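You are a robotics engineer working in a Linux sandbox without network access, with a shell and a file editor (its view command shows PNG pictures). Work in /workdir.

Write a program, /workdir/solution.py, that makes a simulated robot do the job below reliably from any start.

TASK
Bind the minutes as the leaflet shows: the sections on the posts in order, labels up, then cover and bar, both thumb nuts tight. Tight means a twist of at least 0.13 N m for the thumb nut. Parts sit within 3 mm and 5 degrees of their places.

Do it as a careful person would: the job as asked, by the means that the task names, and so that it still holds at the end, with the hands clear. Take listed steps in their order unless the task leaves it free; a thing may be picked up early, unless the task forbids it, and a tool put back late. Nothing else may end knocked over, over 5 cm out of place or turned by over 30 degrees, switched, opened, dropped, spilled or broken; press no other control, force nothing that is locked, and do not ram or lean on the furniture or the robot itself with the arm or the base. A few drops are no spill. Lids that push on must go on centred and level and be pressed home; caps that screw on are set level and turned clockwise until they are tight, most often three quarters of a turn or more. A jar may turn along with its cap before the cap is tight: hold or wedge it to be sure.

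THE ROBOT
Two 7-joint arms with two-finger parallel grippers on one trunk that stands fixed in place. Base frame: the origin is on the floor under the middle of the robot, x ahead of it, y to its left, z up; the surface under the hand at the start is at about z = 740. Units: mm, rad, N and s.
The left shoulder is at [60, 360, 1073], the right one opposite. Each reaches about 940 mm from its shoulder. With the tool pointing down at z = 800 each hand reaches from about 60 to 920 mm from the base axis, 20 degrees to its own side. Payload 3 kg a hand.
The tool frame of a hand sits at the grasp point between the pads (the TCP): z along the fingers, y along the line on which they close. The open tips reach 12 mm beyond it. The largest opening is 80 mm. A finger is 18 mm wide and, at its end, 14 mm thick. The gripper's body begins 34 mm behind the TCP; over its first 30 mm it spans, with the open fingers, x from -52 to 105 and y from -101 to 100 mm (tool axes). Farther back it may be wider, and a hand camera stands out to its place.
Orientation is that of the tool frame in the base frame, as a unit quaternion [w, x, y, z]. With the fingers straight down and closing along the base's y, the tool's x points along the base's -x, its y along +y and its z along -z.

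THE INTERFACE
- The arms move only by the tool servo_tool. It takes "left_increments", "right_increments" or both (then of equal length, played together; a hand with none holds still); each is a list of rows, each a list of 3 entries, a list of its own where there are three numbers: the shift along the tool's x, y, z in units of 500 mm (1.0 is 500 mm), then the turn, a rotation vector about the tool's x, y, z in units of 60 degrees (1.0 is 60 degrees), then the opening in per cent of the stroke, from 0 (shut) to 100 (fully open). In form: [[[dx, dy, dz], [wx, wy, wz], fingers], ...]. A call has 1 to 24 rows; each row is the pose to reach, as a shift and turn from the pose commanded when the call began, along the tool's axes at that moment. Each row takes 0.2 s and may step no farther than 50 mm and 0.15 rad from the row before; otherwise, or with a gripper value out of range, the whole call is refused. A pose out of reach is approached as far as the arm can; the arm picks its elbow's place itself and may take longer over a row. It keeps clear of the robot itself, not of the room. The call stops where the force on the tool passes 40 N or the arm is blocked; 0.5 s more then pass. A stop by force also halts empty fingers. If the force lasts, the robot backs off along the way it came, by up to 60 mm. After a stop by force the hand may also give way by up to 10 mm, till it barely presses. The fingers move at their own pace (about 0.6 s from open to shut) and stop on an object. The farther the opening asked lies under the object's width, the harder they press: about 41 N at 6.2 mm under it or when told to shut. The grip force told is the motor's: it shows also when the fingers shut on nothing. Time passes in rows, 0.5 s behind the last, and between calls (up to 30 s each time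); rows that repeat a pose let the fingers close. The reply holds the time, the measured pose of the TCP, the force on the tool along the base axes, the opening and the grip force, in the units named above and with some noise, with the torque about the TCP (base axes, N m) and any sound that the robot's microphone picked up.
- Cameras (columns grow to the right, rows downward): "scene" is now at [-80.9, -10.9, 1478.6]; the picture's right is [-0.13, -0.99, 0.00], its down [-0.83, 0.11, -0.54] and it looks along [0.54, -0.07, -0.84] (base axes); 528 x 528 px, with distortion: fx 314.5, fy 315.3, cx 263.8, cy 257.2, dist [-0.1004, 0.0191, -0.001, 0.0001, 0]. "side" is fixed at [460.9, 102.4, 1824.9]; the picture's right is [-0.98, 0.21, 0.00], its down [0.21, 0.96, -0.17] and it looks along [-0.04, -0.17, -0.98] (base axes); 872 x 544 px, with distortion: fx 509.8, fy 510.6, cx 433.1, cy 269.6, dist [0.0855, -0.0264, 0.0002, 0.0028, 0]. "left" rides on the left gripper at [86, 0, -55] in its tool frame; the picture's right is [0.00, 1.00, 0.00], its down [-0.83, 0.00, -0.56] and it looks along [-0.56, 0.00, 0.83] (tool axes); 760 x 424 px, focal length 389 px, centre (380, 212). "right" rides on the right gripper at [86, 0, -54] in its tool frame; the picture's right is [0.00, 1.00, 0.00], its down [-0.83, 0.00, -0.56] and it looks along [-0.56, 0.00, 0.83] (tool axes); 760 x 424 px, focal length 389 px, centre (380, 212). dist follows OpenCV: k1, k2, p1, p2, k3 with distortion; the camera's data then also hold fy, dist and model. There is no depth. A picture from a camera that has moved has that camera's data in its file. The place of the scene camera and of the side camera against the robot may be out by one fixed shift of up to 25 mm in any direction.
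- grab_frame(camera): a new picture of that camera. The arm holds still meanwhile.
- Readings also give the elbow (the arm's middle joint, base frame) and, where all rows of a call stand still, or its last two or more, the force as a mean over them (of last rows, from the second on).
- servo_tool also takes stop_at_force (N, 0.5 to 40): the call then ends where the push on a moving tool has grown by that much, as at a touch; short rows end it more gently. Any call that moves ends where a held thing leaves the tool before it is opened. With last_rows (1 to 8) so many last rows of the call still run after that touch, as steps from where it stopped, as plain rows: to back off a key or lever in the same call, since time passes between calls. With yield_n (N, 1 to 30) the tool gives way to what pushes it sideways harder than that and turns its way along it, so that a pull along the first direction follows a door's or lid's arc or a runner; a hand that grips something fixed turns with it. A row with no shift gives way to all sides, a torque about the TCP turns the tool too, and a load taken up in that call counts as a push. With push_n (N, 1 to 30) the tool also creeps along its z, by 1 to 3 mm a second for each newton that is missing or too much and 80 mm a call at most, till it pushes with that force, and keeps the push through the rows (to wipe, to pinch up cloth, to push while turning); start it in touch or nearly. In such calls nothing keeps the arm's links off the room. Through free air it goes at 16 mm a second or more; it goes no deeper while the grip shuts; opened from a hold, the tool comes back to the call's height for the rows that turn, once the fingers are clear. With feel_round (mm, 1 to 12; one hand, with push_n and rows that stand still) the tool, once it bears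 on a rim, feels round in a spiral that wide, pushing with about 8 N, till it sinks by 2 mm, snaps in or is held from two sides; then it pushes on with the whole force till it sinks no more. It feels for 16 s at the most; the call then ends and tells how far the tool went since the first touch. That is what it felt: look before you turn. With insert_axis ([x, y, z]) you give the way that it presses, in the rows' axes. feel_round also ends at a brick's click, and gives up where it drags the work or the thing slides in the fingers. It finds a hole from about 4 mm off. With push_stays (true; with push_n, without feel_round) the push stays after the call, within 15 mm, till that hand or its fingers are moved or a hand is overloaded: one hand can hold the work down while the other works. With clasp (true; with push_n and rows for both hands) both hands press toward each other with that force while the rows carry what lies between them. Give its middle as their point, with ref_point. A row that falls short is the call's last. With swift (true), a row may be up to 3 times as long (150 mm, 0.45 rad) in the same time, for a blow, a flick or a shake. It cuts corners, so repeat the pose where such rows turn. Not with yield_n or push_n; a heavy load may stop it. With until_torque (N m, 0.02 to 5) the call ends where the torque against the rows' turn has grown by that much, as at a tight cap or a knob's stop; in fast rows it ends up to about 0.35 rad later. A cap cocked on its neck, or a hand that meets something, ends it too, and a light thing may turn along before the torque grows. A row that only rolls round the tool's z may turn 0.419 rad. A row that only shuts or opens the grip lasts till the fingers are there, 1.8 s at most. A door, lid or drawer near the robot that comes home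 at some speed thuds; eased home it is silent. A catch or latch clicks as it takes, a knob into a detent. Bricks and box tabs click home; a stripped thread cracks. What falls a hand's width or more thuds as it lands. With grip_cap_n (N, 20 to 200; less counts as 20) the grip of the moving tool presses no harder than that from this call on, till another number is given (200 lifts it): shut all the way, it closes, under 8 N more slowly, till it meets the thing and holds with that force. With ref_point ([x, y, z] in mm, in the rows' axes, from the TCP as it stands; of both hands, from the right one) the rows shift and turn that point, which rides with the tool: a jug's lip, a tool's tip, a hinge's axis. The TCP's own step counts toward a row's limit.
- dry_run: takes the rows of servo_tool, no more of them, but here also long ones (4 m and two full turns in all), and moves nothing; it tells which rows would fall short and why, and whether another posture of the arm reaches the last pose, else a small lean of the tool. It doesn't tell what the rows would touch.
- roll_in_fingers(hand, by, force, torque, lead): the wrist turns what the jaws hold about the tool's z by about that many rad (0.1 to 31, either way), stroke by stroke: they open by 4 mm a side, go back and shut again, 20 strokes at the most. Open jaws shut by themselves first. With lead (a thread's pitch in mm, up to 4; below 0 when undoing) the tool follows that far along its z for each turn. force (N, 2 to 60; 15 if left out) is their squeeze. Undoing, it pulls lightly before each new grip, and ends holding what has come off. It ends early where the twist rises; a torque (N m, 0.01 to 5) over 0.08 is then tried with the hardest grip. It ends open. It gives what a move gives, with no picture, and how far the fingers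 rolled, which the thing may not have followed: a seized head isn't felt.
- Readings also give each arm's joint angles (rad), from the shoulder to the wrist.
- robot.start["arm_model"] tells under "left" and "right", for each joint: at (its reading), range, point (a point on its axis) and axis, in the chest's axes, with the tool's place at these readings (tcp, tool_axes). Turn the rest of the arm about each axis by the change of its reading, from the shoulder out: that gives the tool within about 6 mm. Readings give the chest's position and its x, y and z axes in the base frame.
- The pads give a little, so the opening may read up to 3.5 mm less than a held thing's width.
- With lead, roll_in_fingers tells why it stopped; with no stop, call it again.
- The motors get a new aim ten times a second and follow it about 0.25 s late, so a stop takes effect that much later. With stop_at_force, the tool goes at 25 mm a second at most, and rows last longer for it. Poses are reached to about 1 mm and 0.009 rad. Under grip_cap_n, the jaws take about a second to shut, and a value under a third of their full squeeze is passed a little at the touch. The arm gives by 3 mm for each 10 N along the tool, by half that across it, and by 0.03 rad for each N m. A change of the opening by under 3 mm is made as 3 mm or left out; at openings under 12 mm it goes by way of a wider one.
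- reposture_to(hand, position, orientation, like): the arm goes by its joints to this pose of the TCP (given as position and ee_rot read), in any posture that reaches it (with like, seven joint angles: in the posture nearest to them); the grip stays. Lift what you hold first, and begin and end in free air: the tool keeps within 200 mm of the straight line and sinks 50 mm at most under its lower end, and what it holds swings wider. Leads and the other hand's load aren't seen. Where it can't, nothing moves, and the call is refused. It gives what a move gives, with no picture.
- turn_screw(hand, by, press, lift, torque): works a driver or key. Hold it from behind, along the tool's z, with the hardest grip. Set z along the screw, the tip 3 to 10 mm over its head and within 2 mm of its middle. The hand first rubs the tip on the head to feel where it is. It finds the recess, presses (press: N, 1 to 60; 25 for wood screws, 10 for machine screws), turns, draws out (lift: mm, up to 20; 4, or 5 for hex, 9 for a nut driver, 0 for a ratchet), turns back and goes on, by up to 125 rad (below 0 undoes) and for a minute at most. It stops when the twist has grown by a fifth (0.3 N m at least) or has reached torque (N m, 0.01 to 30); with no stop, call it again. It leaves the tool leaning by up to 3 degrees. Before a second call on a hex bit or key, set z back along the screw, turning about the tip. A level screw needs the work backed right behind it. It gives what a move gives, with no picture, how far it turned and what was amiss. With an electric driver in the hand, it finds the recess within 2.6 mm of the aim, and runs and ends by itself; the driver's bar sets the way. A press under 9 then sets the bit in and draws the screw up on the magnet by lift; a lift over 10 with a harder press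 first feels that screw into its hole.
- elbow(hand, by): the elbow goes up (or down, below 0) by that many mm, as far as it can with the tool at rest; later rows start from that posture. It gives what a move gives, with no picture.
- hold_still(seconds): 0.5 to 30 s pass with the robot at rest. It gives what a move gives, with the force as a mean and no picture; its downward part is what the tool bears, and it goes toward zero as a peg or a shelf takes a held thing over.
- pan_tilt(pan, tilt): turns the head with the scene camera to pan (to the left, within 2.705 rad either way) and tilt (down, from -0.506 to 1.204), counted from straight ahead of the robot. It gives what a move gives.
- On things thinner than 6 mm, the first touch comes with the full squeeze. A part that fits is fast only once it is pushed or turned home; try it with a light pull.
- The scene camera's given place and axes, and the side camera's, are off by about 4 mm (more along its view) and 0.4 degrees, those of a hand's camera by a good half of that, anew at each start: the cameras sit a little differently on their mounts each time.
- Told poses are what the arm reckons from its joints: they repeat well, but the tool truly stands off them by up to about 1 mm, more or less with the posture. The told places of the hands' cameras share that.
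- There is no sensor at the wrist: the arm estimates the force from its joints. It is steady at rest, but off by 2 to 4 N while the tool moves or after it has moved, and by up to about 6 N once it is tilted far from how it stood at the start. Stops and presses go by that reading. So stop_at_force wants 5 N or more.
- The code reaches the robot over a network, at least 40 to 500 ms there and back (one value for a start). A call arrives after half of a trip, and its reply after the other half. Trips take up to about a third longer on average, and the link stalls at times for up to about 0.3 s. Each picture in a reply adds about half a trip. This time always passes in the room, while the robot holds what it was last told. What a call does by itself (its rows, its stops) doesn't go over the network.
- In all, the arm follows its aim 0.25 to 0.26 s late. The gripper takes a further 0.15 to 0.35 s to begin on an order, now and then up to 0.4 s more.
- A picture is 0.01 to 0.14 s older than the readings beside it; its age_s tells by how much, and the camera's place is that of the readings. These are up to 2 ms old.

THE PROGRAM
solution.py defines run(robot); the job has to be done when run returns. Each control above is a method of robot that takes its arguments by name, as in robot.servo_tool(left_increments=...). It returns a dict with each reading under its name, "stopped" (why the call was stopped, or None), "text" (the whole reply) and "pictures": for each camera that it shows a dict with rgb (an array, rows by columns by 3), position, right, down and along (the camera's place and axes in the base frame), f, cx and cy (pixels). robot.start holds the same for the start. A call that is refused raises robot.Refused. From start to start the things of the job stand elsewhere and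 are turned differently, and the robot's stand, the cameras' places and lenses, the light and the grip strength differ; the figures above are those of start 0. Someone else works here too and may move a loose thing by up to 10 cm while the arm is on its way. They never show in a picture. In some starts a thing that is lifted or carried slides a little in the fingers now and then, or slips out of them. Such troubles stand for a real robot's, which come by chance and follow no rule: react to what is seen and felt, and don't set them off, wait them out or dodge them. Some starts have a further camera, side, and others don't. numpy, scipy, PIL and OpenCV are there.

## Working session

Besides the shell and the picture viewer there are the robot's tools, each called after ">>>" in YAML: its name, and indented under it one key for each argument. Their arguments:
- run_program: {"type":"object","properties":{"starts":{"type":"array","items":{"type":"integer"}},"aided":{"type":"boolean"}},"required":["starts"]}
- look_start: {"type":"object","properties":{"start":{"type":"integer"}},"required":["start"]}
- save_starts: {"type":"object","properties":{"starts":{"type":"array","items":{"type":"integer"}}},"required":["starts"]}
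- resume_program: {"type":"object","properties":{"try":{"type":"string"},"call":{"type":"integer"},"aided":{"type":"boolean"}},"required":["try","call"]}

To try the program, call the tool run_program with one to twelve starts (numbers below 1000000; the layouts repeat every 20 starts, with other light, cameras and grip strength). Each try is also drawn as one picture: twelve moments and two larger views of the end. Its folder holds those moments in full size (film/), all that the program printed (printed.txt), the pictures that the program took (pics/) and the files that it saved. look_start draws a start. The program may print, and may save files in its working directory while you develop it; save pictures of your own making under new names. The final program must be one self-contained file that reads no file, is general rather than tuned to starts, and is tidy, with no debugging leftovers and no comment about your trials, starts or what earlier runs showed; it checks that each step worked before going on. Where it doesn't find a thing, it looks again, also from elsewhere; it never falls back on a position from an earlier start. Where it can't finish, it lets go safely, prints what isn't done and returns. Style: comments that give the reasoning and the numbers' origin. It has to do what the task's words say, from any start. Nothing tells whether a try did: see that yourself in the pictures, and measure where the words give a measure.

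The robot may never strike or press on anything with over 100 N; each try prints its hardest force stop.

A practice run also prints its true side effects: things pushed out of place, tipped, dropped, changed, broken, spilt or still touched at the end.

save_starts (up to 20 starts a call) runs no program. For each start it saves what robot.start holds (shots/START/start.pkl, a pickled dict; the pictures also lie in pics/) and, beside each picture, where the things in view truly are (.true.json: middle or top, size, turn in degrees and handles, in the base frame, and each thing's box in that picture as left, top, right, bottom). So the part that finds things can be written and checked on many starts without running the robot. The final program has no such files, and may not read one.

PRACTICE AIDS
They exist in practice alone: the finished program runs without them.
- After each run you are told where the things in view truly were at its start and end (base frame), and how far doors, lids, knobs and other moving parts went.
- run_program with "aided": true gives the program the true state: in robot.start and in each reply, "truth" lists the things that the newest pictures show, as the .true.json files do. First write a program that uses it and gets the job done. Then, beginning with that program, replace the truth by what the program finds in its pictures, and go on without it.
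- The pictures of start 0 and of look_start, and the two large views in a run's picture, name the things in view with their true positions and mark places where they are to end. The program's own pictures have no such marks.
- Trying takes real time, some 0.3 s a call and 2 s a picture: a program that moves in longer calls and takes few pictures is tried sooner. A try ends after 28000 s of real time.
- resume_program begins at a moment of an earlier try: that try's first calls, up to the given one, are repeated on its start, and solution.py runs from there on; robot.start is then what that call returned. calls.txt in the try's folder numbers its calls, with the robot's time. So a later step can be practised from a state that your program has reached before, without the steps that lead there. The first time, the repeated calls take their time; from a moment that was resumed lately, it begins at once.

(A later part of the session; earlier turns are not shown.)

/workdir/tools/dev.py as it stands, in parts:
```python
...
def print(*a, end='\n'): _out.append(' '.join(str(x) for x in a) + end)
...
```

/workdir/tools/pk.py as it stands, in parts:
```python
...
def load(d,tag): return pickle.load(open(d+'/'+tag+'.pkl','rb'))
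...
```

>>> resume_program:
  try: "031_start102"
  call: 168
  aided: true

```text
start 102: the program ran to its end; ended at 323 s after 16 calls; force stops 1, the hardest at 54 N; side effects: none; picture: runs/037_start102/film.png
truly, at the start (base frame, mm): orange section middle [558.0, -268.0, 829.0], turned 49.0 degrees; purple section middle [558.0, -385.0, 829.0], turned 48.0 degrees; blue section middle [558.0, -190.0, 829.0], turned 47.0 degrees; green section middle [558.0, -307.0, 829.0], turned 46.0 degrees; yellow section middle [558.0, -229.0, 829.0], turned 45.0 degrees; red section middle [558.0, -346.0, 829.0], turned 44.0 degrees; binder cover middle [558.0, -424.0, 825.0], turned -59.0 degrees; clamp bar middle [568.0, 160.0, 763.0], turned -90.0 degrees; thumb nut middle [470.0, 301.0, 756.0], turned -37.0 degrees; thumb nut middle [466.0, 233.0, 756.0], turned -8.0 degrees; binder back middle [573.0, -30.0, 774.0], turned -90.0 degrees; binder leaflet middle [859.0, -99.0, 873.0], turned -101.0 degrees; binding board middle [538.0, -50.0, 764.0], turned -90.0 degrees
truly, at the end (base frame, mm): orange section middle [573.0, 46.0, 755.0], turned -90.0 degrees; purple section middle [573.0, 46.0, 760.0], turned -90.0 degrees; blue section middle [573.0, 46.0, 765.0], turned -90.0 degrees; green section middle [574.0, 46.0, 770.0], turned -90.0 degrees; yellow section middle [573.0, 46.0, 775.0], turned -90.0 degrees; red section middle [573.0, 46.0, 780.0], turned -90.0 degrees; binder cover middle [562.0, -314.0, 825.0], turned 90.0 degrees; clamp bar middle [568.0, 160.0, 763.0], turned -90.0 degrees; thumb nut middle [470.0, 301.0, 756.0], turned -37.0 degrees; thumb nut middle [466.0, 233.0, 756.0], turned -8.0 degrees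; binding board middle [538.0, -50.0, 764.0], turned -90.0 degrees; binder leaflet middle [859.0, -99.0, 873.0], turned -101.0 degrees; white plug middle [735.0, -604.0, 747.0], turned -90.0 degrees; white lead middle [644.0, -640.0, 743.0]; binder back middle [573.0, 52.0, 774.0], turned -90.0 degrees; white plug middle [735.0, -676.0, 747.0], turned -90.0 degrees


sheet 3 [   1.7  -127.63   74.07] [1.   0.01 0.01] [ 0.   -1.    0.09] 0.56
sheet 4 [   1.57 -127.62   74.21] [1.   0.01 0.01] [ 0.01 -1.    0.09] 0.58
label up True
edge [0.1 3.  0. ] 0.41
FAILED at call 16 ^^^^^^^^^^^^^^^^^^^
  File "solution.py", line 200, in travel
    raise Trouble(f"the {self.side} hand did not get to {np.round(p)}: {stopped}")
<run_path>.Trouble: the right hand did not get to [ 562. -306.  935.]:  4 (left hand): the force on the tool passed its limit at 54 N (the readings are from after the stop) (hand on the other arm); the commanded pose is now the measured one
```

>>> resume_program:
  try: "031_start104"
  call: 84
  aided: true

```text
start 104: the program ran to its end; ended at 279 s after 61 calls; force stops 0; side effects: none; picture: runs/038_start104/film.png
truly, at the start (base frame, mm): orange section middle [508.0, -268.0, 829.0], turned 35.0 degrees; purple section middle [508.0, -385.0, 829.0], turned 35.0 degrees; blue section middle [508.0, -190.0, 829.0], turned 34.0 degrees; green section middle [508.0, -307.0, 829.0], turned 34.0 degrees; yellow section middle [508.0, -229.0, 829.0], turned 33.0 degrees; red section middle [508.0, -346.0, 829.0], turned 32.0 degrees; binder cover middle [508.0, -424.0, 825.0], turned -51.0 degrees; clamp bar middle [518.0, 160.0, 763.0], turned -90.0 degrees; thumb nut middle [635.0, 107.0, 756.0], turned 123.0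 degrees; thumb nut middle [435.0, 78.0, 756.0], turned 126.0 degrees; binder leaflet middle [777.0, -3.0, 873.0], turned -86.0 degrees; white lead middle [594.0, -640.0, 743.0]; white plug middle [685.0, -604.0, 747.0], turned -90.0 degrees; white plug middle [685.0, -676.0, 747.0], turned -90.0 degrees; binder back middle [523.0, -30.0, 774.0], turned -90.0 degrees; loudspeaker middle [813.0, -600.0, 816.0], turned -90.0 degrees
truly, at the end (base frame, mm): orange section middle [524.0, 53.0, 755.0], turned -90.0 degrees; purple section middle [524.0, 53.0, 760.0], turned -90.0 degrees; blue section middle [508.0, -190.0, 829.0], turned 53.0 degrees; green section middle [508.0, -307.0, 829.0], turned 52.0 degrees; yellow section middle [508.0, -229.0, 829.0], turned 51.0 degrees; red section middle [508.0, -346.0, 829.0], turned 51.0 degrees; binder cover middle [508.0, -424.0, 825.0], turned -32.0 degrees; clamp bar middle [518.0, 160.0, 763.0], turned -90.0 degrees; thumb nut middle [517.0, 258.0, 756.0], turned 123.0 degrees; thumb nut middle [451.0, 259.0, 756.0], turned 126.0 degrees; binder back middle [523.0, 59.0, 774.0], turned -90.0 degrees; binding board middle [488.0, -50.0, 764.0], turned -90.0 degrees; binder leaflet middle [777.0, -3.0, 873.0], turned -86.0 degrees


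sheet 3 [ 19.29 179.55  13.86] [1.   0.01 0.02] [-0.02 -0.01  1.  ] 0.86
label up True
off [  1.8 -41.7   0.8]
sheet 3 [ 17.9  219.64  14.07] [1.   0.   0.02] [-0.02 -0.01  1.  ] 0.72
sheet 4 [ 17.99 219.72  14.08] [ 1.   -0.    0.02] [-0.02 -0.01  1.  ] 0.75
label up True
off [ 1.7 -0.9  1.5]
touch  13  [-0.3  13.25  1.07] [-1.5 -0.6  1.7]
tipped 4.9 [-0.4 -0.7 -0.1]
HOOK FAILED
BOUND purple 61
```

>>> resume_program:
  try: "031_start106"
  call: 52
  aided: true

```text
start 106: the program ran to its end; ended at 293 s after 128 calls; force stops 0; side effects: none; picture: runs/039_start106/film.png
truly, at the start (base frame, mm): orange section middle [458.0, -318.0, 829.0], turned 31.0 degrees; purple section middle [458.0, -435.0, 829.0], turned 31.0 degrees; blue section middle [458.0, -240.0, 829.0], turned 30.0 degrees; green section middle [458.0, -357.0, 829.0], turned 30.0 degrees; yellow section middle [458.0, -279.0, 829.0], turned 29.0 degrees; red section middle [458.0, -396.0, 829.0], turned 29.0 degrees; binder cover middle [458.0, -474.0, 825.0], turned -45.0 degrees; clamp bar middle [468.0, 110.0, 763.0], turned -90.0 degrees; thumb nut middle [573.0, 180.0, 756.0], turned -161.0 degrees; thumb nut middle [557.0, 43.0, 756.0], turned -68.0 degrees; binder back middle [473.0, -80.0, 774.0], turned -90.0 degrees; white plug middle [635.0, -654.0, 747.0], turned -90.0 degrees; binding board middle [438.0, -100.0, 764.0], turned -90.0 degrees; white lead middle [544.0, -690.0, 743.0]; loudspeaker middle [763.0, -650.0, 816.0], turned -90.0 degrees; binder leaflet middle [741.0, 5.0, 873.0], turned -92.0 degrees
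truly, at the end (base frame, mm): orange section middle [470.0, -8.0, 755.0], turned -90.0 degrees; purple section middle [457.0, -445.0, 829.0], turned 42.0 degrees; blue section middle [459.0, -250.0, 829.0], turned 41.0 degrees; green section middle [457.0, -367.0, 829.0], turned 41.0 degrees; yellow section middle [456.0, -289.0, 829.0], turned 40.0 degrees; red section middle [457.0, -406.0, 829.0], turned 40.0 degrees; binder cover middle [457.0, -486.0, 825.0], turned -90.0 degrees; clamp bar middle [466.0, 101.0, 763.0], turned -90.0 degrees; thumb nut middle [570.0, 171.0, 756.0], turned -161.0 degrees; thumb nut middle [467.0, 201.0, 756.0], turned -69.0 degrees; binder back middle [470.0, -2.0, 774.0], turned -90.0 degrees; binding board middle [436.0, -111.0, 764.0], turned -90.0 degrees; binder leaflet middle [741.0, 5.0, 873.0], turned -92.0 degrees


sheet 3 [ 21.68 117.18   7.71] [ 1.    0.01 -0.  ] [ 0.   -0.04  1.  ] 0.89
label up True
off [   4.3 -102.1    0.6]
sheet 3 [ 17.45 219.33   8.05] [ 1.   -0.03  0.  ] [-0.    0.02  1.  ] 0.72
sheet 4 [ 17.17 219.14   8.03] [ 1.   -0.04  0.01] [-0.01  0.01  1.  ] 0.75
label up True
off [ 0.5 -0.2 -1.9]
touch  12  [ 0.83 11.61  2.88] [ 1.5  1.1 -0.5]
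tipped 0.0 [-0.6  0.9 -0.3]
sheet 3 [ 19.16 231.17   7.88] [1.   0.   0.01] [-0.01  0.02  1.  ] 0.73
sheet 4 [ 18.95 230.97   8.08] [1.   0.   0.01] [-0.01  0.01  1.  ] 0.77
label up True
off [ 2.2 11.6  0.2]
sheet 3 [ 15.63 220.79   7.97] [ 1.   -0.04  0.  ] [-0.    0.02  1.  ] 0.7
sheet 4 [ 15.47 220.53   8.17] [ 1.   -0.04  0.01] [-0.01  0.01  1.  ] 0.74
label up True
off [-1.1 -7.  -1.9]
touch  12  [ 1.07 10.72  0.68] [-1.1 -0.2 -0.2]
tipped 4.8 [0.6 0.1 0.8]
HOOK FAILED
HOOK FAILED
HOOK FAILED
BOUND orange 128
```

```bash
cd /workdir && python - <<'E'
import pickle,numpy as np
L=pickle.load(open('runs/039_start106/log.pkl','rb'))
last=None
for e in L:
    r=e['reply']; t=[x['centre'] for x in r.get('truth',[]) if 'board' in x['name']]
    if t and (last is None or np.linalg.norm(np.array(t[0])-last)>0.8):
        print(e['n'],e['where'],t[0],r.get('left_position'),r.get('left_force'),r.get('right_position'),r.get('right_force'),r.get('stopped')); last=np.array(t[0])
E
grep -n "holes\|posts\|HOOK\|tipped\|touch\|!!\|down" runs/039_start106/out.txt | cut -c1-150 | tail -40;  grep -n "holes\|posts\|HOOK\|tipped" runs/038_start104/out.txt | tail
```

```text
1 ['take_fallen', 'release'] [438.0, -100.0, 764.0] [472.2, 86.1, 890.3] [0.2, 0.8, -0.3] [473.5, -79.8, 922.9] [1.4, 2.0, -0.8] None
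120 ['bind', 'lower'] [436.0, -108.0, 764.0] [473.8, 96.8, 891.8] [-0.7, 2.6, -0.1] [470.7, -46.3, 798.1] [-2.0, 1.9, 0.0] None
121 ['bind', 'lower'] [436.0, -111.0, 764.0] [473.9, 96.0, 891.8] [-1.0, 1.0, -0.5] [469.5, -260.4, 1073.1] [-0.6, 2.0, -0.4] None
4:posts [0.1 0.5 0.3] 0.03 [0.72, 0.75]
6:!! 12 drag stopped in row 5 (left hand): the force on the tool changed by as much as was asked; the c []
10:posts [-0.2  0.3  0.2] -0.27 [0.66, 0.66]
12:down [ 0.23 -6.69  0.88] [1.  1.1 1.5] 6.150639827941038 1.5086845370249091
13:!! 33 tip_up stopped in row 12 (right hand): the force on the tool changed by as much as was asked; the []
14:touch stopped in row 12 (right hand) [ 0.83 11.61  2.88] [ 1.5  1.1 -0.5]
15:tipped 0.0 [-0.6  0.9 -0.3]
20:!! 53 drag stopped in row 4 (left hand): the force on the tool changed by as much as was asked; the c []
24:posts [0.4 8.3 0.2] -0.3 [0.6, 0.58]
26:down [-0.33 -7.68  0.48] [-1.2 -1.5  3. ] 6.150639827941038 1.5086845370249091
27:!! 73 tip_up stopped in row 12 (right hand): the force on the tool changed by as much as was asked; the []
28:touch stopped in row 12 (right hand) [ 1.07 10.72  0.68] [-1.1 -0.2 -0.2]
29:tipped 4.8 [0.6 0.1 0.8]
30:holes [-1.5 -7.6 19.2] [-1.5  0.4 -0.8] 1.39 0.61 [ 1.   2.8 -0.3]
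31:posts [-0.1  0.6 -0.3] -0.01 [0.6, 0.7]
32:!! 85 hook stopped in row 3 (right hand): the arm was blocked (hand on something outside); the comman []
33:holes [3.3 4.4 2.7] [ 3.2  4.3 -1.3] -3.23 0.28 [ 0.6  2.2 -1.1]
34:HOOK FAILED
35:posts [-0.1  0.1  0.1] 0.37 [0.73, 0.73]
36:holes [-1.  -6.8 18.6] [-1.   1.2 -1.4] 0.99 0.61 [ 1.1  0.4 -2.1]
37:posts [ 0.1  0.1 -0.3] -0.32 [0.6, 0.68]
38:!! 94 hook stopped in row 3 (right hand): the arm was blocked (hand on something outside); the comman []
39:holes [ 0.  -3.  -7.1] [  0.1  -3.7 -11.1] -0.36 0.49 [1.  3.7 0. ]
40:HOOK FAILED
41:posts [-0.1 -0.2 -0.2] 0.11 [0.7, 0.75]
42:holes [-1.3 -7.  18.7] [-1.3  1.  -1.3] 1.15 0.61 [-0.6  1.8 -1.1]
43:posts [ 0.  -0.1 -0.3] -0.19 [0.58, 0.7]
44:holes [-0.6  1.   4.1] [-0.5  0.2  0.1] 0.28 0.62 [-1.2  2.8 -2.9]
45:!! 105 hook stopped in row 8 (right hand): the arm was blocked (hand on something outside); the comman []
46:holes [-1.5  2.5 -0.9] [-1.4  4.4  2. ] 0.28 0.59 [-0.4  2.9 -2.6]
47:HOOK FAILED
48:posts [ 0.  -0.2 -0.4] 0.18 [0.72, 0.73]
49:holes [-1.  -7.1 18.8] [-1.   0.9 -1.2] 0.94 0.6 [ 0.7  1.2 -2.6]
50:posts [ 0.1 -0.4 -0.8] -0.28 [0.58, 0.67]
51:holes [0.3 0.5 4.1] [ 0.5 -0.2  0.1] 0.06 0.66 [-0.8 -0.6 -2.1]
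52:holes [-0.8 -0.2 -1.8] [-0.7  1.9  1.1] 0.05 0.64 [ 0.5  1.9 -0.2]
53:posts [ -3.1 -11.5  -0.3] -0.29 [0.54, 0.58]
55:!! 125 press_down stopped in row 11 (left hand): the force on the tool changed by as much as was asked; the  []
56:posts [-0.2 -0.7  0. ] 0.56 [0.66, 0.72]
15:tipped 4.9 [-0.4 -0.7 -0.1]
16:holes [ 1.1 -9.4 17.8] [ 1.  -1.4 -2.2] 0.28 0.56 [-1.3  0.5 -0.2]
17:posts [0.6 6.  2.9] -2.4 [0.36, 0.3]
18:HOOK FAILED
19:posts [0.  6.8 0.3] 1.09 [0.68, 0.64]
20:holes [ 1.2 -8.7 18.8] [ 1.2 -0.7 -1.2] 0.26 0.56 [-0.6  0.8 -0.2]
21:posts [0.1 0.7 0.5] 0.22 [0.63, 0.55]
22:holes [-0.   1.   4.3] [0.1 0.3 0.3] 0.22 0.57 [-1.2  1.7 -0.1]
23:holes [-0.1 -1.2 -3.3] [ 0.   0.9 -0.4] 0.22 0.56 [-1.2  3.   0.5]
24:posts [-0.3 -0.2  0.3] -0.28 [0.73, 0.69]
```

```bash
cd /workdir && python - <<'E'
import pickle,numpy as np
L=pickle.load(open('runs/039_start106/log.pkl','rb'))
for e in L:
    r=e['reply']
    if e['name']!='grab_frame' and e['where'][-1] in('hook','lower','carry','tip_up') and 76<=e['n']<=121 and not 88<e['n']<108: print(e['n'],e['where'][-1],r['right_position'],r['right_elbow'],np.round(r['right_joint angles'],2),r['right_force'],r['left_position'])
for d in ('031_start106','031_start101','031_start103'):
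  L=pickle.load(open(f'runs/{d}/log.pkl','rb'))
  for e in [e for e in L if e['name']!='grab_frame' and e['where'][-1] in('hook',)][:2]:
    r=e['reply']; print(d,e['n'],e['where'][-1],r['right_position'],r['right_elbow'],np.round(r['right_joint angles'],2))
E
ls runs/039_start106/film
```

```text
77 tip_up [471.8, -25.3, 948.6] [262.8, -493.0, 1291.1] [-0.92  0.77  1.41  2.48 -0.66  0.3   0.98] [-0.5, 0.8, -2.1] [474.2, 95.4, 891.6]
78 tip_up [472.1, -25.3, 949.0] [238.0, -389.0, 1345.1] [-0.62  0.48  1.34  2.24 -0.6   0.88  1.14] [0.2, -1.8, -2.8] [474.4, 95.7, 891.4]
80 carry [471.6, -25.5, 948.9] [237.8, -389.0, 1346.0] [-0.63  0.48  1.34  2.24 -0.6   0.88  1.14] [0.9, -1.8, -2.2] [474.2, 95.4, 891.4]
81 carry [472.4, -49.5, 948.4] [226.1, -400.8, 1350.8] [-0.74  0.45  1.4   2.29 -0.59  0.86  1.07] [-1.5, 2.7, -2.0] [474.2, 95.5, 891.9]
82 hook [472.2, -67.5, 919.7] [268.9, -587.0, 1180.2] [-1.09  1.15  1.28  2.57 -0.71  0.16  0.64] [1.7, 1.8, -2.6] [474.1, 95.3, 891.8]
83 hook [472.7, -41.1, 894.2] [298.2, -556.9, 1178.0] [-0.94  1.14  1.19  2.52 -0.71  0.06  0.65] [1.0, 2.8, -0.3] [474.1, 95.2, 891.9]
85 hook [473.9, -34.5, 887.8] [307.0, -543.9, 1182.0] [-0.89  1.11  1.15  2.51 -0.72  0.    0.65] [0.6, 2.2, -1.1] [474.1, 95.2, 892.0]
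111 hook [472.2, -67.0, 919.2] [269.1, -579.8, 1192.9] [-1.08  1.11  1.29  2.58 -0.61  0.13  0.56] [-0.9, 1.8, 0.6] [473.8, 96.3, 891.7]
112 hook [472.4, -39.5, 894.5] [299.1, -550.1, 1188.9] [-0.92  1.1   1.2   2.53 -0.61  0.04  0.57] [0.7, 1.2, -2.6] [473.9, 96.2, 891.6]
114 hook [471.8, -31.7, 879.2] [310.8, -537.1, 1185.0] [-0.86  1.1   1.14  2.52 -0.61 -0.03  0.56] [-0.8, -0.6, -2.1] [473.9, 96.1, 891.7]
116 hook [470.9, -32.7, 872.4] [312.0, -538.0, 1179.0] [-0.86  1.12  1.12  2.52 -0.62 -0.04  0.55] [0.5, 1.9, -0.2] [473.6, 96.4, 891.9]
118 lower [469.9, -33.8, 870.8] [312.2, -537.0, 1180.9] [-0.86  1.11  1.12  2.52 -0.61 -0.03  0.55] [-0.1, 1.2, -0.4] [473.6, 96.3, 892.0]
119 lower [470.9, -33.8, 795.8] [331.0, -427.9, 1241.9] [-0.47  0.84  0.85  2.44 -0.51 -0.04  0.67] [-3.0, 1.2, -1.2] [473.8, 96.2, 891.9]
120 lower [470.7, -46.3, 798.1] [325.9, -441.1, 1243.9] [-0.52  0.84  0.87  2.46 -0.53 -0.04  0.65] [-2.0, 1.9, 0.0] [473.8, 96.8, 891.8]
121 lower [469.5, -260.4, 1073.1] [87.0, -539.0, 1345.0] [-1.8   0.7   2.18  2.43 -0.6   1.24  0.75] [-0.6, 2.0, -0.4] [473.9, 96.0, 891.8]
00_0s.png
01_21s.png
02_41s.png
03_61s.png
04_79s.png
05_99s.png
06_129s.png
07_156s.png
08_184s.png
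09_221s.png
10_260s.png
11_293s.png
```

View /workdir/runs/039_start106/film.png

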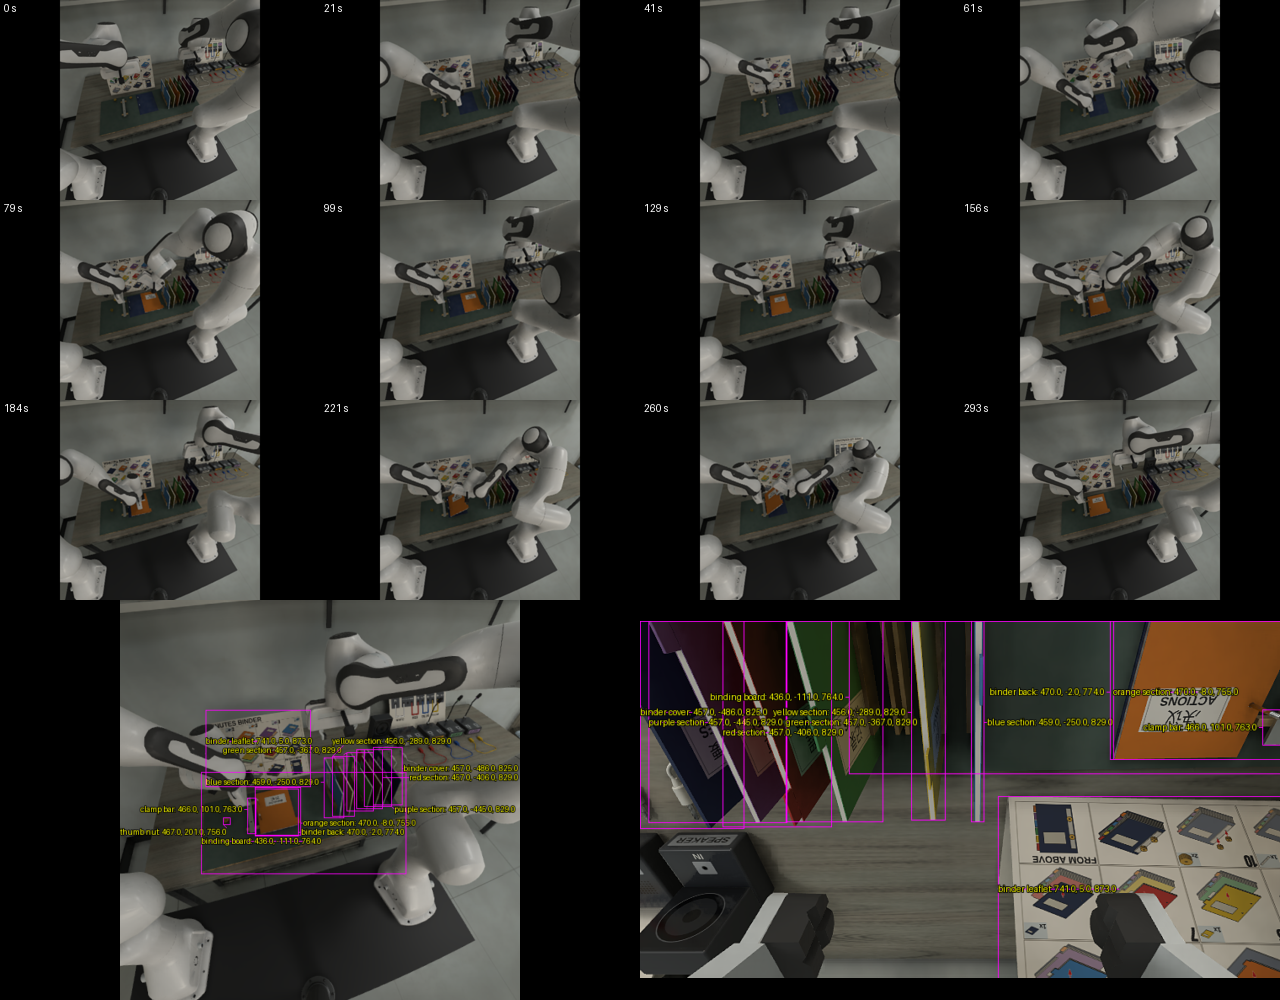

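```bash
cd /workdir && python - <<'E'
import pickle,numpy as np,glob,json
for s in range(20):
    t=json.load(open(glob.glob(f'shots/{s}/**/*scene*.true.json',recursive=True)[0]))
    t=t if isinstance(t,list) else t.get('things',t)
    print(s,[x['centre'][:2] for x in t if 'board' in x['name']],end='; ')
print()
st=pickle.load(open('shots/0/start.pkl','rb')); print([j['range'] for j in st['arm_model']['right']['joints']] if 'joints' in st['arm_model']['right'] else st['arm_model']['right'])
for d in sorted(glob.glob('runs/031_start*')+glob.glob('runs/028*')+glob.glob('runs/03[4-8]*')):
  L=pickle.load(open(f'{d}/log.pkl','rb'))
  H=[e for e in L if e['name']!='grab_frame' and ('hook' in e['where'] or 'lower' in e['where'])]
  if not H: continue
  j=np.array([e['reply']['right_joint angles'] for e in H]); k=np.argmin(j[:,5]); r=H[k]['reply']
  b=np.array([x['centre'] for e in L for x in e['reply'].get('truth',[]) if 'board' in x['name']])
  print(d[5:],H[k]['where'][-1],r['right_position'],r['right_elbow'],np.round(j[k],2),np.ptp(b,axis=0) if len(b) else '')
E
```

```text
0 [[388.0, -50.0]]; 1 [[538.0, 50.0]]; 2 [[538.0, -50.0]]; 3 [[388.0, 0.0]]; 4 [[488.0, -50.0]]; 5 [[538.0, 50.0]]; 6 [[438.0, -100.0]]; 7 [[588.0, -50.0]]; 8 [[588.0, 0.0]]; 9 [[588.0, -50.0]]; 10 [[388.0, 100.0]]; 11 [[438.0, 100.0]]; 12 [[438.0, -50.0]]; 13 [[488.0, 0.0]]; 14 [[488.0, 0.0]]; 15 [[588.0, 50.0]]; 16 [[438.0, 0.0]]; 17 [[538.0, 0.0]]; 18 [[438.0, 100.0]]; 19 [[588.0, 0.0]]; 
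{'at': [-0.15219, -0.5147, 0.04904, 2.75046, 0.03019, 0.9053, -0.12566], 'range': [[-2.86234, 2.86234], [-1.72788, 1.72788], [-2.86234, 2.86234], [0.10472, 3.03687], [-2.86234, 2.86234], [-0.57596, 3.12414], [-3.64774, 2.07694]], 'point': [[60.0, -360.0, 0.0], [60.0, -360.0, 0.0], [-93.8, -336.4, 275.1], [-22.3, -343.3, 315.6], [328.2, -386.0, 143.5], [328.2, -386.0, 143.5], [415.5, -397.3, 36.5]], 'axis': [[0.0, 0.0, 1.0], [0.1516, 0.9884, 0.0], [-0.4866, 0.0746, 0.8704], [0.1093, 0.9937, -0.0241], [0.7803, -0.1008, -0.6172], [0.1279, 0.9918, -0.0003], [0.0002, -0.0003, -1.0]], 'slides': [False, False, False, False, False, False, False], 'tcp': [415.5, -397.3, -63.5], 'tool_axes': [[-1.0, 0.0027, -0.0002], [0.0027, 1.0, -0.0003], [0.0002, -0.0003, -1.0]]}
028_start13 lower [519.9, 52.8, 795.1] [300.0, -265.9, 1273.3] [ 0.21  0.68  0.54  2.06  1.04  0.21 -0.42] [0. 0. 0.]
028_start5 hook [574.6, 106.1, 880.2] [355.2, -363.3, 1213.1] [-0.26  0.99  1.05  1.96  0.6   0.14 -0.24] [0. 0. 0.]
028_start7 lower [623.0, 2.1, 797.0] [337.1, -315.9, 1240.0] [-0.    0.81  0.56  1.88  0.56  0.34 -0.16] [0. 0. 0.]
028_start8 hook [621.1, -24.2, 1074.4] [233.1, -298.8, 1342.9] [ 0.13  0.36  0.48  1.62 -0.18  1.21  0.64] [0. 0. 0.]
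031_start100 play2 [423.4, 1.7, 796.2] [257.0, -272.0, 1318.0] [ 0.22  0.5   0.56  2.32  1.62  0.22 -0.91] [0. 0. 0.]
031_start101 play2 [558.8, 107.4, 869.7] [372.9, -406.0, 1154.9] [-0.38  1.19  1.09  2.03 -0.28  0.06  0.41] [0. 0. 0.]
031_start102 play2 [575.6, 9.8, 871.1] [348.0, -483.1, 1164.9] [-0.65  1.17  1.15  2.16 -0.19  0.14  0.22] [0. 0. 0.]
031_start103 play2 [405.1, 55.0, 868.6] [358.0, -451.9, 1172.1] [-0.56  1.2   1.36  2.5   0.73 -0.34 -0.5 ] [0. 0. 0.]
031_start104 play2 [518.1, 1.3, 796.8] [320.0, -336.9, 1269.9] [-0.14  0.73  0.79  2.22  0.74  0.09 -0.29] [0. 0. 0.]
031_start105 play2 [570.6, 107.2, 869.8] [369.2, -389.0, 1175.0] [-0.33  1.12  1.09  2.    0.1   0.08  0.11] [0. 0. 0.]
031_start106 play2 [473.6, -79.9, 923.0] [163.0, -327.0, 1381.0] [-0.09  0.09  0.55  2.48  1.4   0.71 -0.75] [0. 0. 0.]
031_start107 play2 [620.3, 5.0, 869.5] [347.1, -429.2, 1212.0] [-0.48  0.99  1.04  1.99  0.48  0.29 -0.27] [0. 0. 0.]
031_start108 play2 [624.0, 49.0, 895.3] [350.9, -403.0, 1214.0] [-0.39  0.98  1.05  1.93  0.39  0.29 -0.11] [0. 0. 0.]
031_start109 play2 [621.7, 1.3, 795.8] [343.1, -331.0, 1234.1] [-0.07  0.84  0.63  1.9   0.44  0.31 -0.08] [0. 0. 0.]
031_start111 play2 [473.5, 121.0, 920.0] [346.8, -393.9, 1225.0] [-0.39  0.98  1.2   2.28  0.03 -0.1   0.33] [0. 0. 0.]
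034_start107 hook [624.4, 6.1, 869.4] [353.1, -445.9, 1190.0] [-0.53  1.08  1.09  2.    0.25  0.25 -0.1 ] [0. 0. 0.]
035_start8 hook [622.6, 54.0, 871.3] [359.9, -400.0, 1196.2] [-0.37  1.04  1.03  1.91  0.37  0.26 -0.13] [0. 0. 0.]
036_start105 hook [558.9, 104.7, 869.2] [375.8, -423.0, 1129.0] [-0.43  1.28  1.12  1.99 -0.6   0.13  0.64] [0. 0. 0.]
038_start104 lower [520.3, 12.6, 802.0] [182.9, -137.9, 1279.0] [-1.87 -0.68  2.46  2.1   1.69  0.83 -0.67] [0. 0. 0.]
```

```bash
cd /workdir && python - <<'E'
import pickle,numpy as np,glob,json
for d in ['runs/031_start101','runs/031_start102','runs/031_start103','runs/031_start109','runs/028_start13','runs/039_start106','runs/038_start104']:
  L=pickle.load(open(f'{d}/log.pkl','rb')); print(d); prev=None
  for i,e in enumerate(L):
    if e['name']=='grab_frame' : continue
    r=e['reply']; p=r['right_position']; q=r['right_ee_rot']
    tilt=np.degrees(2*np.arcsin(min(1,np.hypot(q[0],q[3]))))
    if tilt>50 and (prev is None or prev<50) and r['right_opening']<10:
        r0=[x for x in L[:i] if x['name']!='grab_frame'][-1]['reply']; r2=[x for x in L[i:] if x['name']!='grab_frame'][:4][-1]['reply']
        print('  ',e['n'],'before',np.round(r0['right_elbow']),np.round(r0['right_joint angles'],1),'| first',np.round(r['right_elbow']),np.round(r['right_joint angles'][4:],2),'| last',r2['right_joint angles'][6])
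    prev=tilt
E
```

```text
runs/031_start101Traceback (most recent call last):
  File "<stdin>", line 6, in <module>
KeyError: 'right_position'
```

```bash
cd /workdir && cat > tools/t22.py <<'E'
import pickle,numpy as np,glob,json,sys
for d in sys.argv[1:]:
  L=[e for e in pickle.load(open(f'{d}/log.pkl','rb')) if 'right_position' in e['reply']]; print(d); prev=None
  for i,e in enumerate(L):
    r=e['reply']; p=r['right_position']; q=r['right_ee_rot']
    tilt=np.degrees(2*np.arcsin(min(1,np.hypot(q[0],q[3]))))
    if tilt>50 and (prev is None or prev<50) and r['right_opening']<10:
        r0=L[i-1]['reply']; r2=L[i:][:4][-1]['reply']
        print('  ',e['n'],np.round(r0['right_elbow']),np.round(r0['right_joint angles'],1),'|',np.round(r['right_elbow']),np.round(r['right_joint angles'][4:],2),'|',r2['right_joint angles'][6])
    prev=tilt
E
python tools/t22.py runs/031_start102 runs/031_start103 runs/028_start13 runs/039_start106 runs/038_start104 runs/036_start105
```

```text
runs/031_start102
   40 [ 222. -304. 1351.] [ 0.1  0.3  0.4  2.  -0.2  0.8  0.6] | [ 289. -417. 1299.] [ 0.93  0.42 -0.52] | -0.564
   65 [ 225. -307. 1350.] [ 0.1  0.3  0.5  2.  -0.2  0.8  0.7] | [ 293. -428. 1291.] [ 0.86  0.38 -0.48] | -0.532
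   86 [ 237. -308. 1343.] [ 0.1  0.4  0.5  2.  -0.2  0.9  0.7] | [ 305. -440. 1273.] [ 0.68  0.36 -0.36] | -0.396
   107 [ 220. -318. 1355.] [-0.   0.3  0.6  2.1 -0.2  0.8  0.7] | [ 302. -464. 1266.] [ 0.58  0.26 -0.3 ] | -0.344
   128 [ 243. -333. 1342.] [-0.2  0.4  0.7  2.  -0.3  0.9  0.8] | [ 315. -491. 1230.] [0.17 0.24 0.  ] | -0.031
   148 [ 253. -351. 1337.] [-0.3  0.4  0.9  2.  -0.4  0.9  0.8] | [ 320. -512. 1199.] [-0.17  0.23  0.26] | 0.22
runs/031_start103
   51 [ 135. -301. 1385.] [ 0.1  0.   0.6  2.4 -0.   0.7  0.8] | [ 175. -309. 1374.] [ 1.74  0.61 -0.9 ] | -1.121
   72 [ 138. -302. 1385.] [ 0.   0.1  0.7  2.4 -0.1  0.7  0.8] | [ 184. -319. 1373.] [ 1.72  0.56 -0.91] | -1.15
   93 [ 153. -308. 1382.] [-0.1  0.1  0.9  2.3 -0.1  0.7  0.8] | [ 297. -447. 1280.] [ 1.3   0.   -0.82] | -0.977
   114 [ 136. -311. 1387.] [-0.5  0.1  1.3  2.4 -0.1  0.7  0.9] | [ 314. -477. 1242.] [ 0.84 -0.2  -0.46] | -0.499
   135 [  33. -187. 1349.] [-0.9 -0.5  1.7  2.3  0.6  0.9  0.3] | [ 110. -228. 1367.] [ 1.86  0.91 -0.82] | -0.866
   155 [ 117. -279. 1384.] [-1.5 -0.1  2.3  2.4  0.1  0.7  0.7] | [ 133. -257. 1374.] [ 1.83  0.78 -0.86] | -0.923
runs/028_start13
   40 [ 160. -304. 1379.] [ 0.1  0.1  0.5  1.9 -0.1  1.1  0.7] | [ 257. -345. 1333.] [ 1.36  0.49 -0.73] | -0.862
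   61 [ 155. -300. 1380.] [ 0.3  0.1  0.4  1.9 -0.   1.1  0.7] | [ 234. -309. 1345.] [ 1.48  0.61 -0.76] | -0.853
   84 [ 164. -294. 1376.] [ 0.4  0.1  0.2  1.9 -0.   1.1  0.7] | [ 239. -302. 1340.] [ 1.47  0.64 -0.74] | -0.845
   105 [ 141. -300. 1384.] [ 0.5  0.1  0.2  2.  -0.   1.1  0.7] | [ 212. -288. 1353.] [ 1.57  0.69 -0.79] | -0.901
   126 [ 152. -296. 1380.] [ 0.5  0.1  0.2  1.9 -0.   1.1  0.7] | [ 220. -285. 1348.] [ 1.55  0.7  -0.77] | -0.874
   146 [ 151. -294. 1380.] [ 0.5  0.1  0.1  1.9 -0.   1.1  0.7] | [ 220. -286. 1348.] [ 1.55  0.69 -0.76] | -0.878
   166 [ 150. -295. 1380.] [ 0.5  0.1  0.1  2.  -0.   1.1  0.7] | [ 219. -284. 1348.] [ 1.55  0.7  -0.77] | -0.888
runs/039_start106
   82 [ 226. -401. 1351.] [-0.7  0.5  1.4  2.3 -0.6  0.9  1.1] | [ 269. -587. 1180.] [-0.71  0.16  0.64] | 0.695
runs/038_start104
   42 [ 119. -178. 1337.] [-1.5 -0.5  2.1  2.1  0.5  0.9  0.3] | [ 173. -234. 1353.] [ 1.67  0.98 -0.79] | -0.661
runs/036_start105
   60 [ 307. -294. 1276.] [ 0.   0.7  0.9  1.7 -0.6  1.1  1.1] | [ 358. -459. 1161.] [-0.57  0.2   0.65] | 0.639
```

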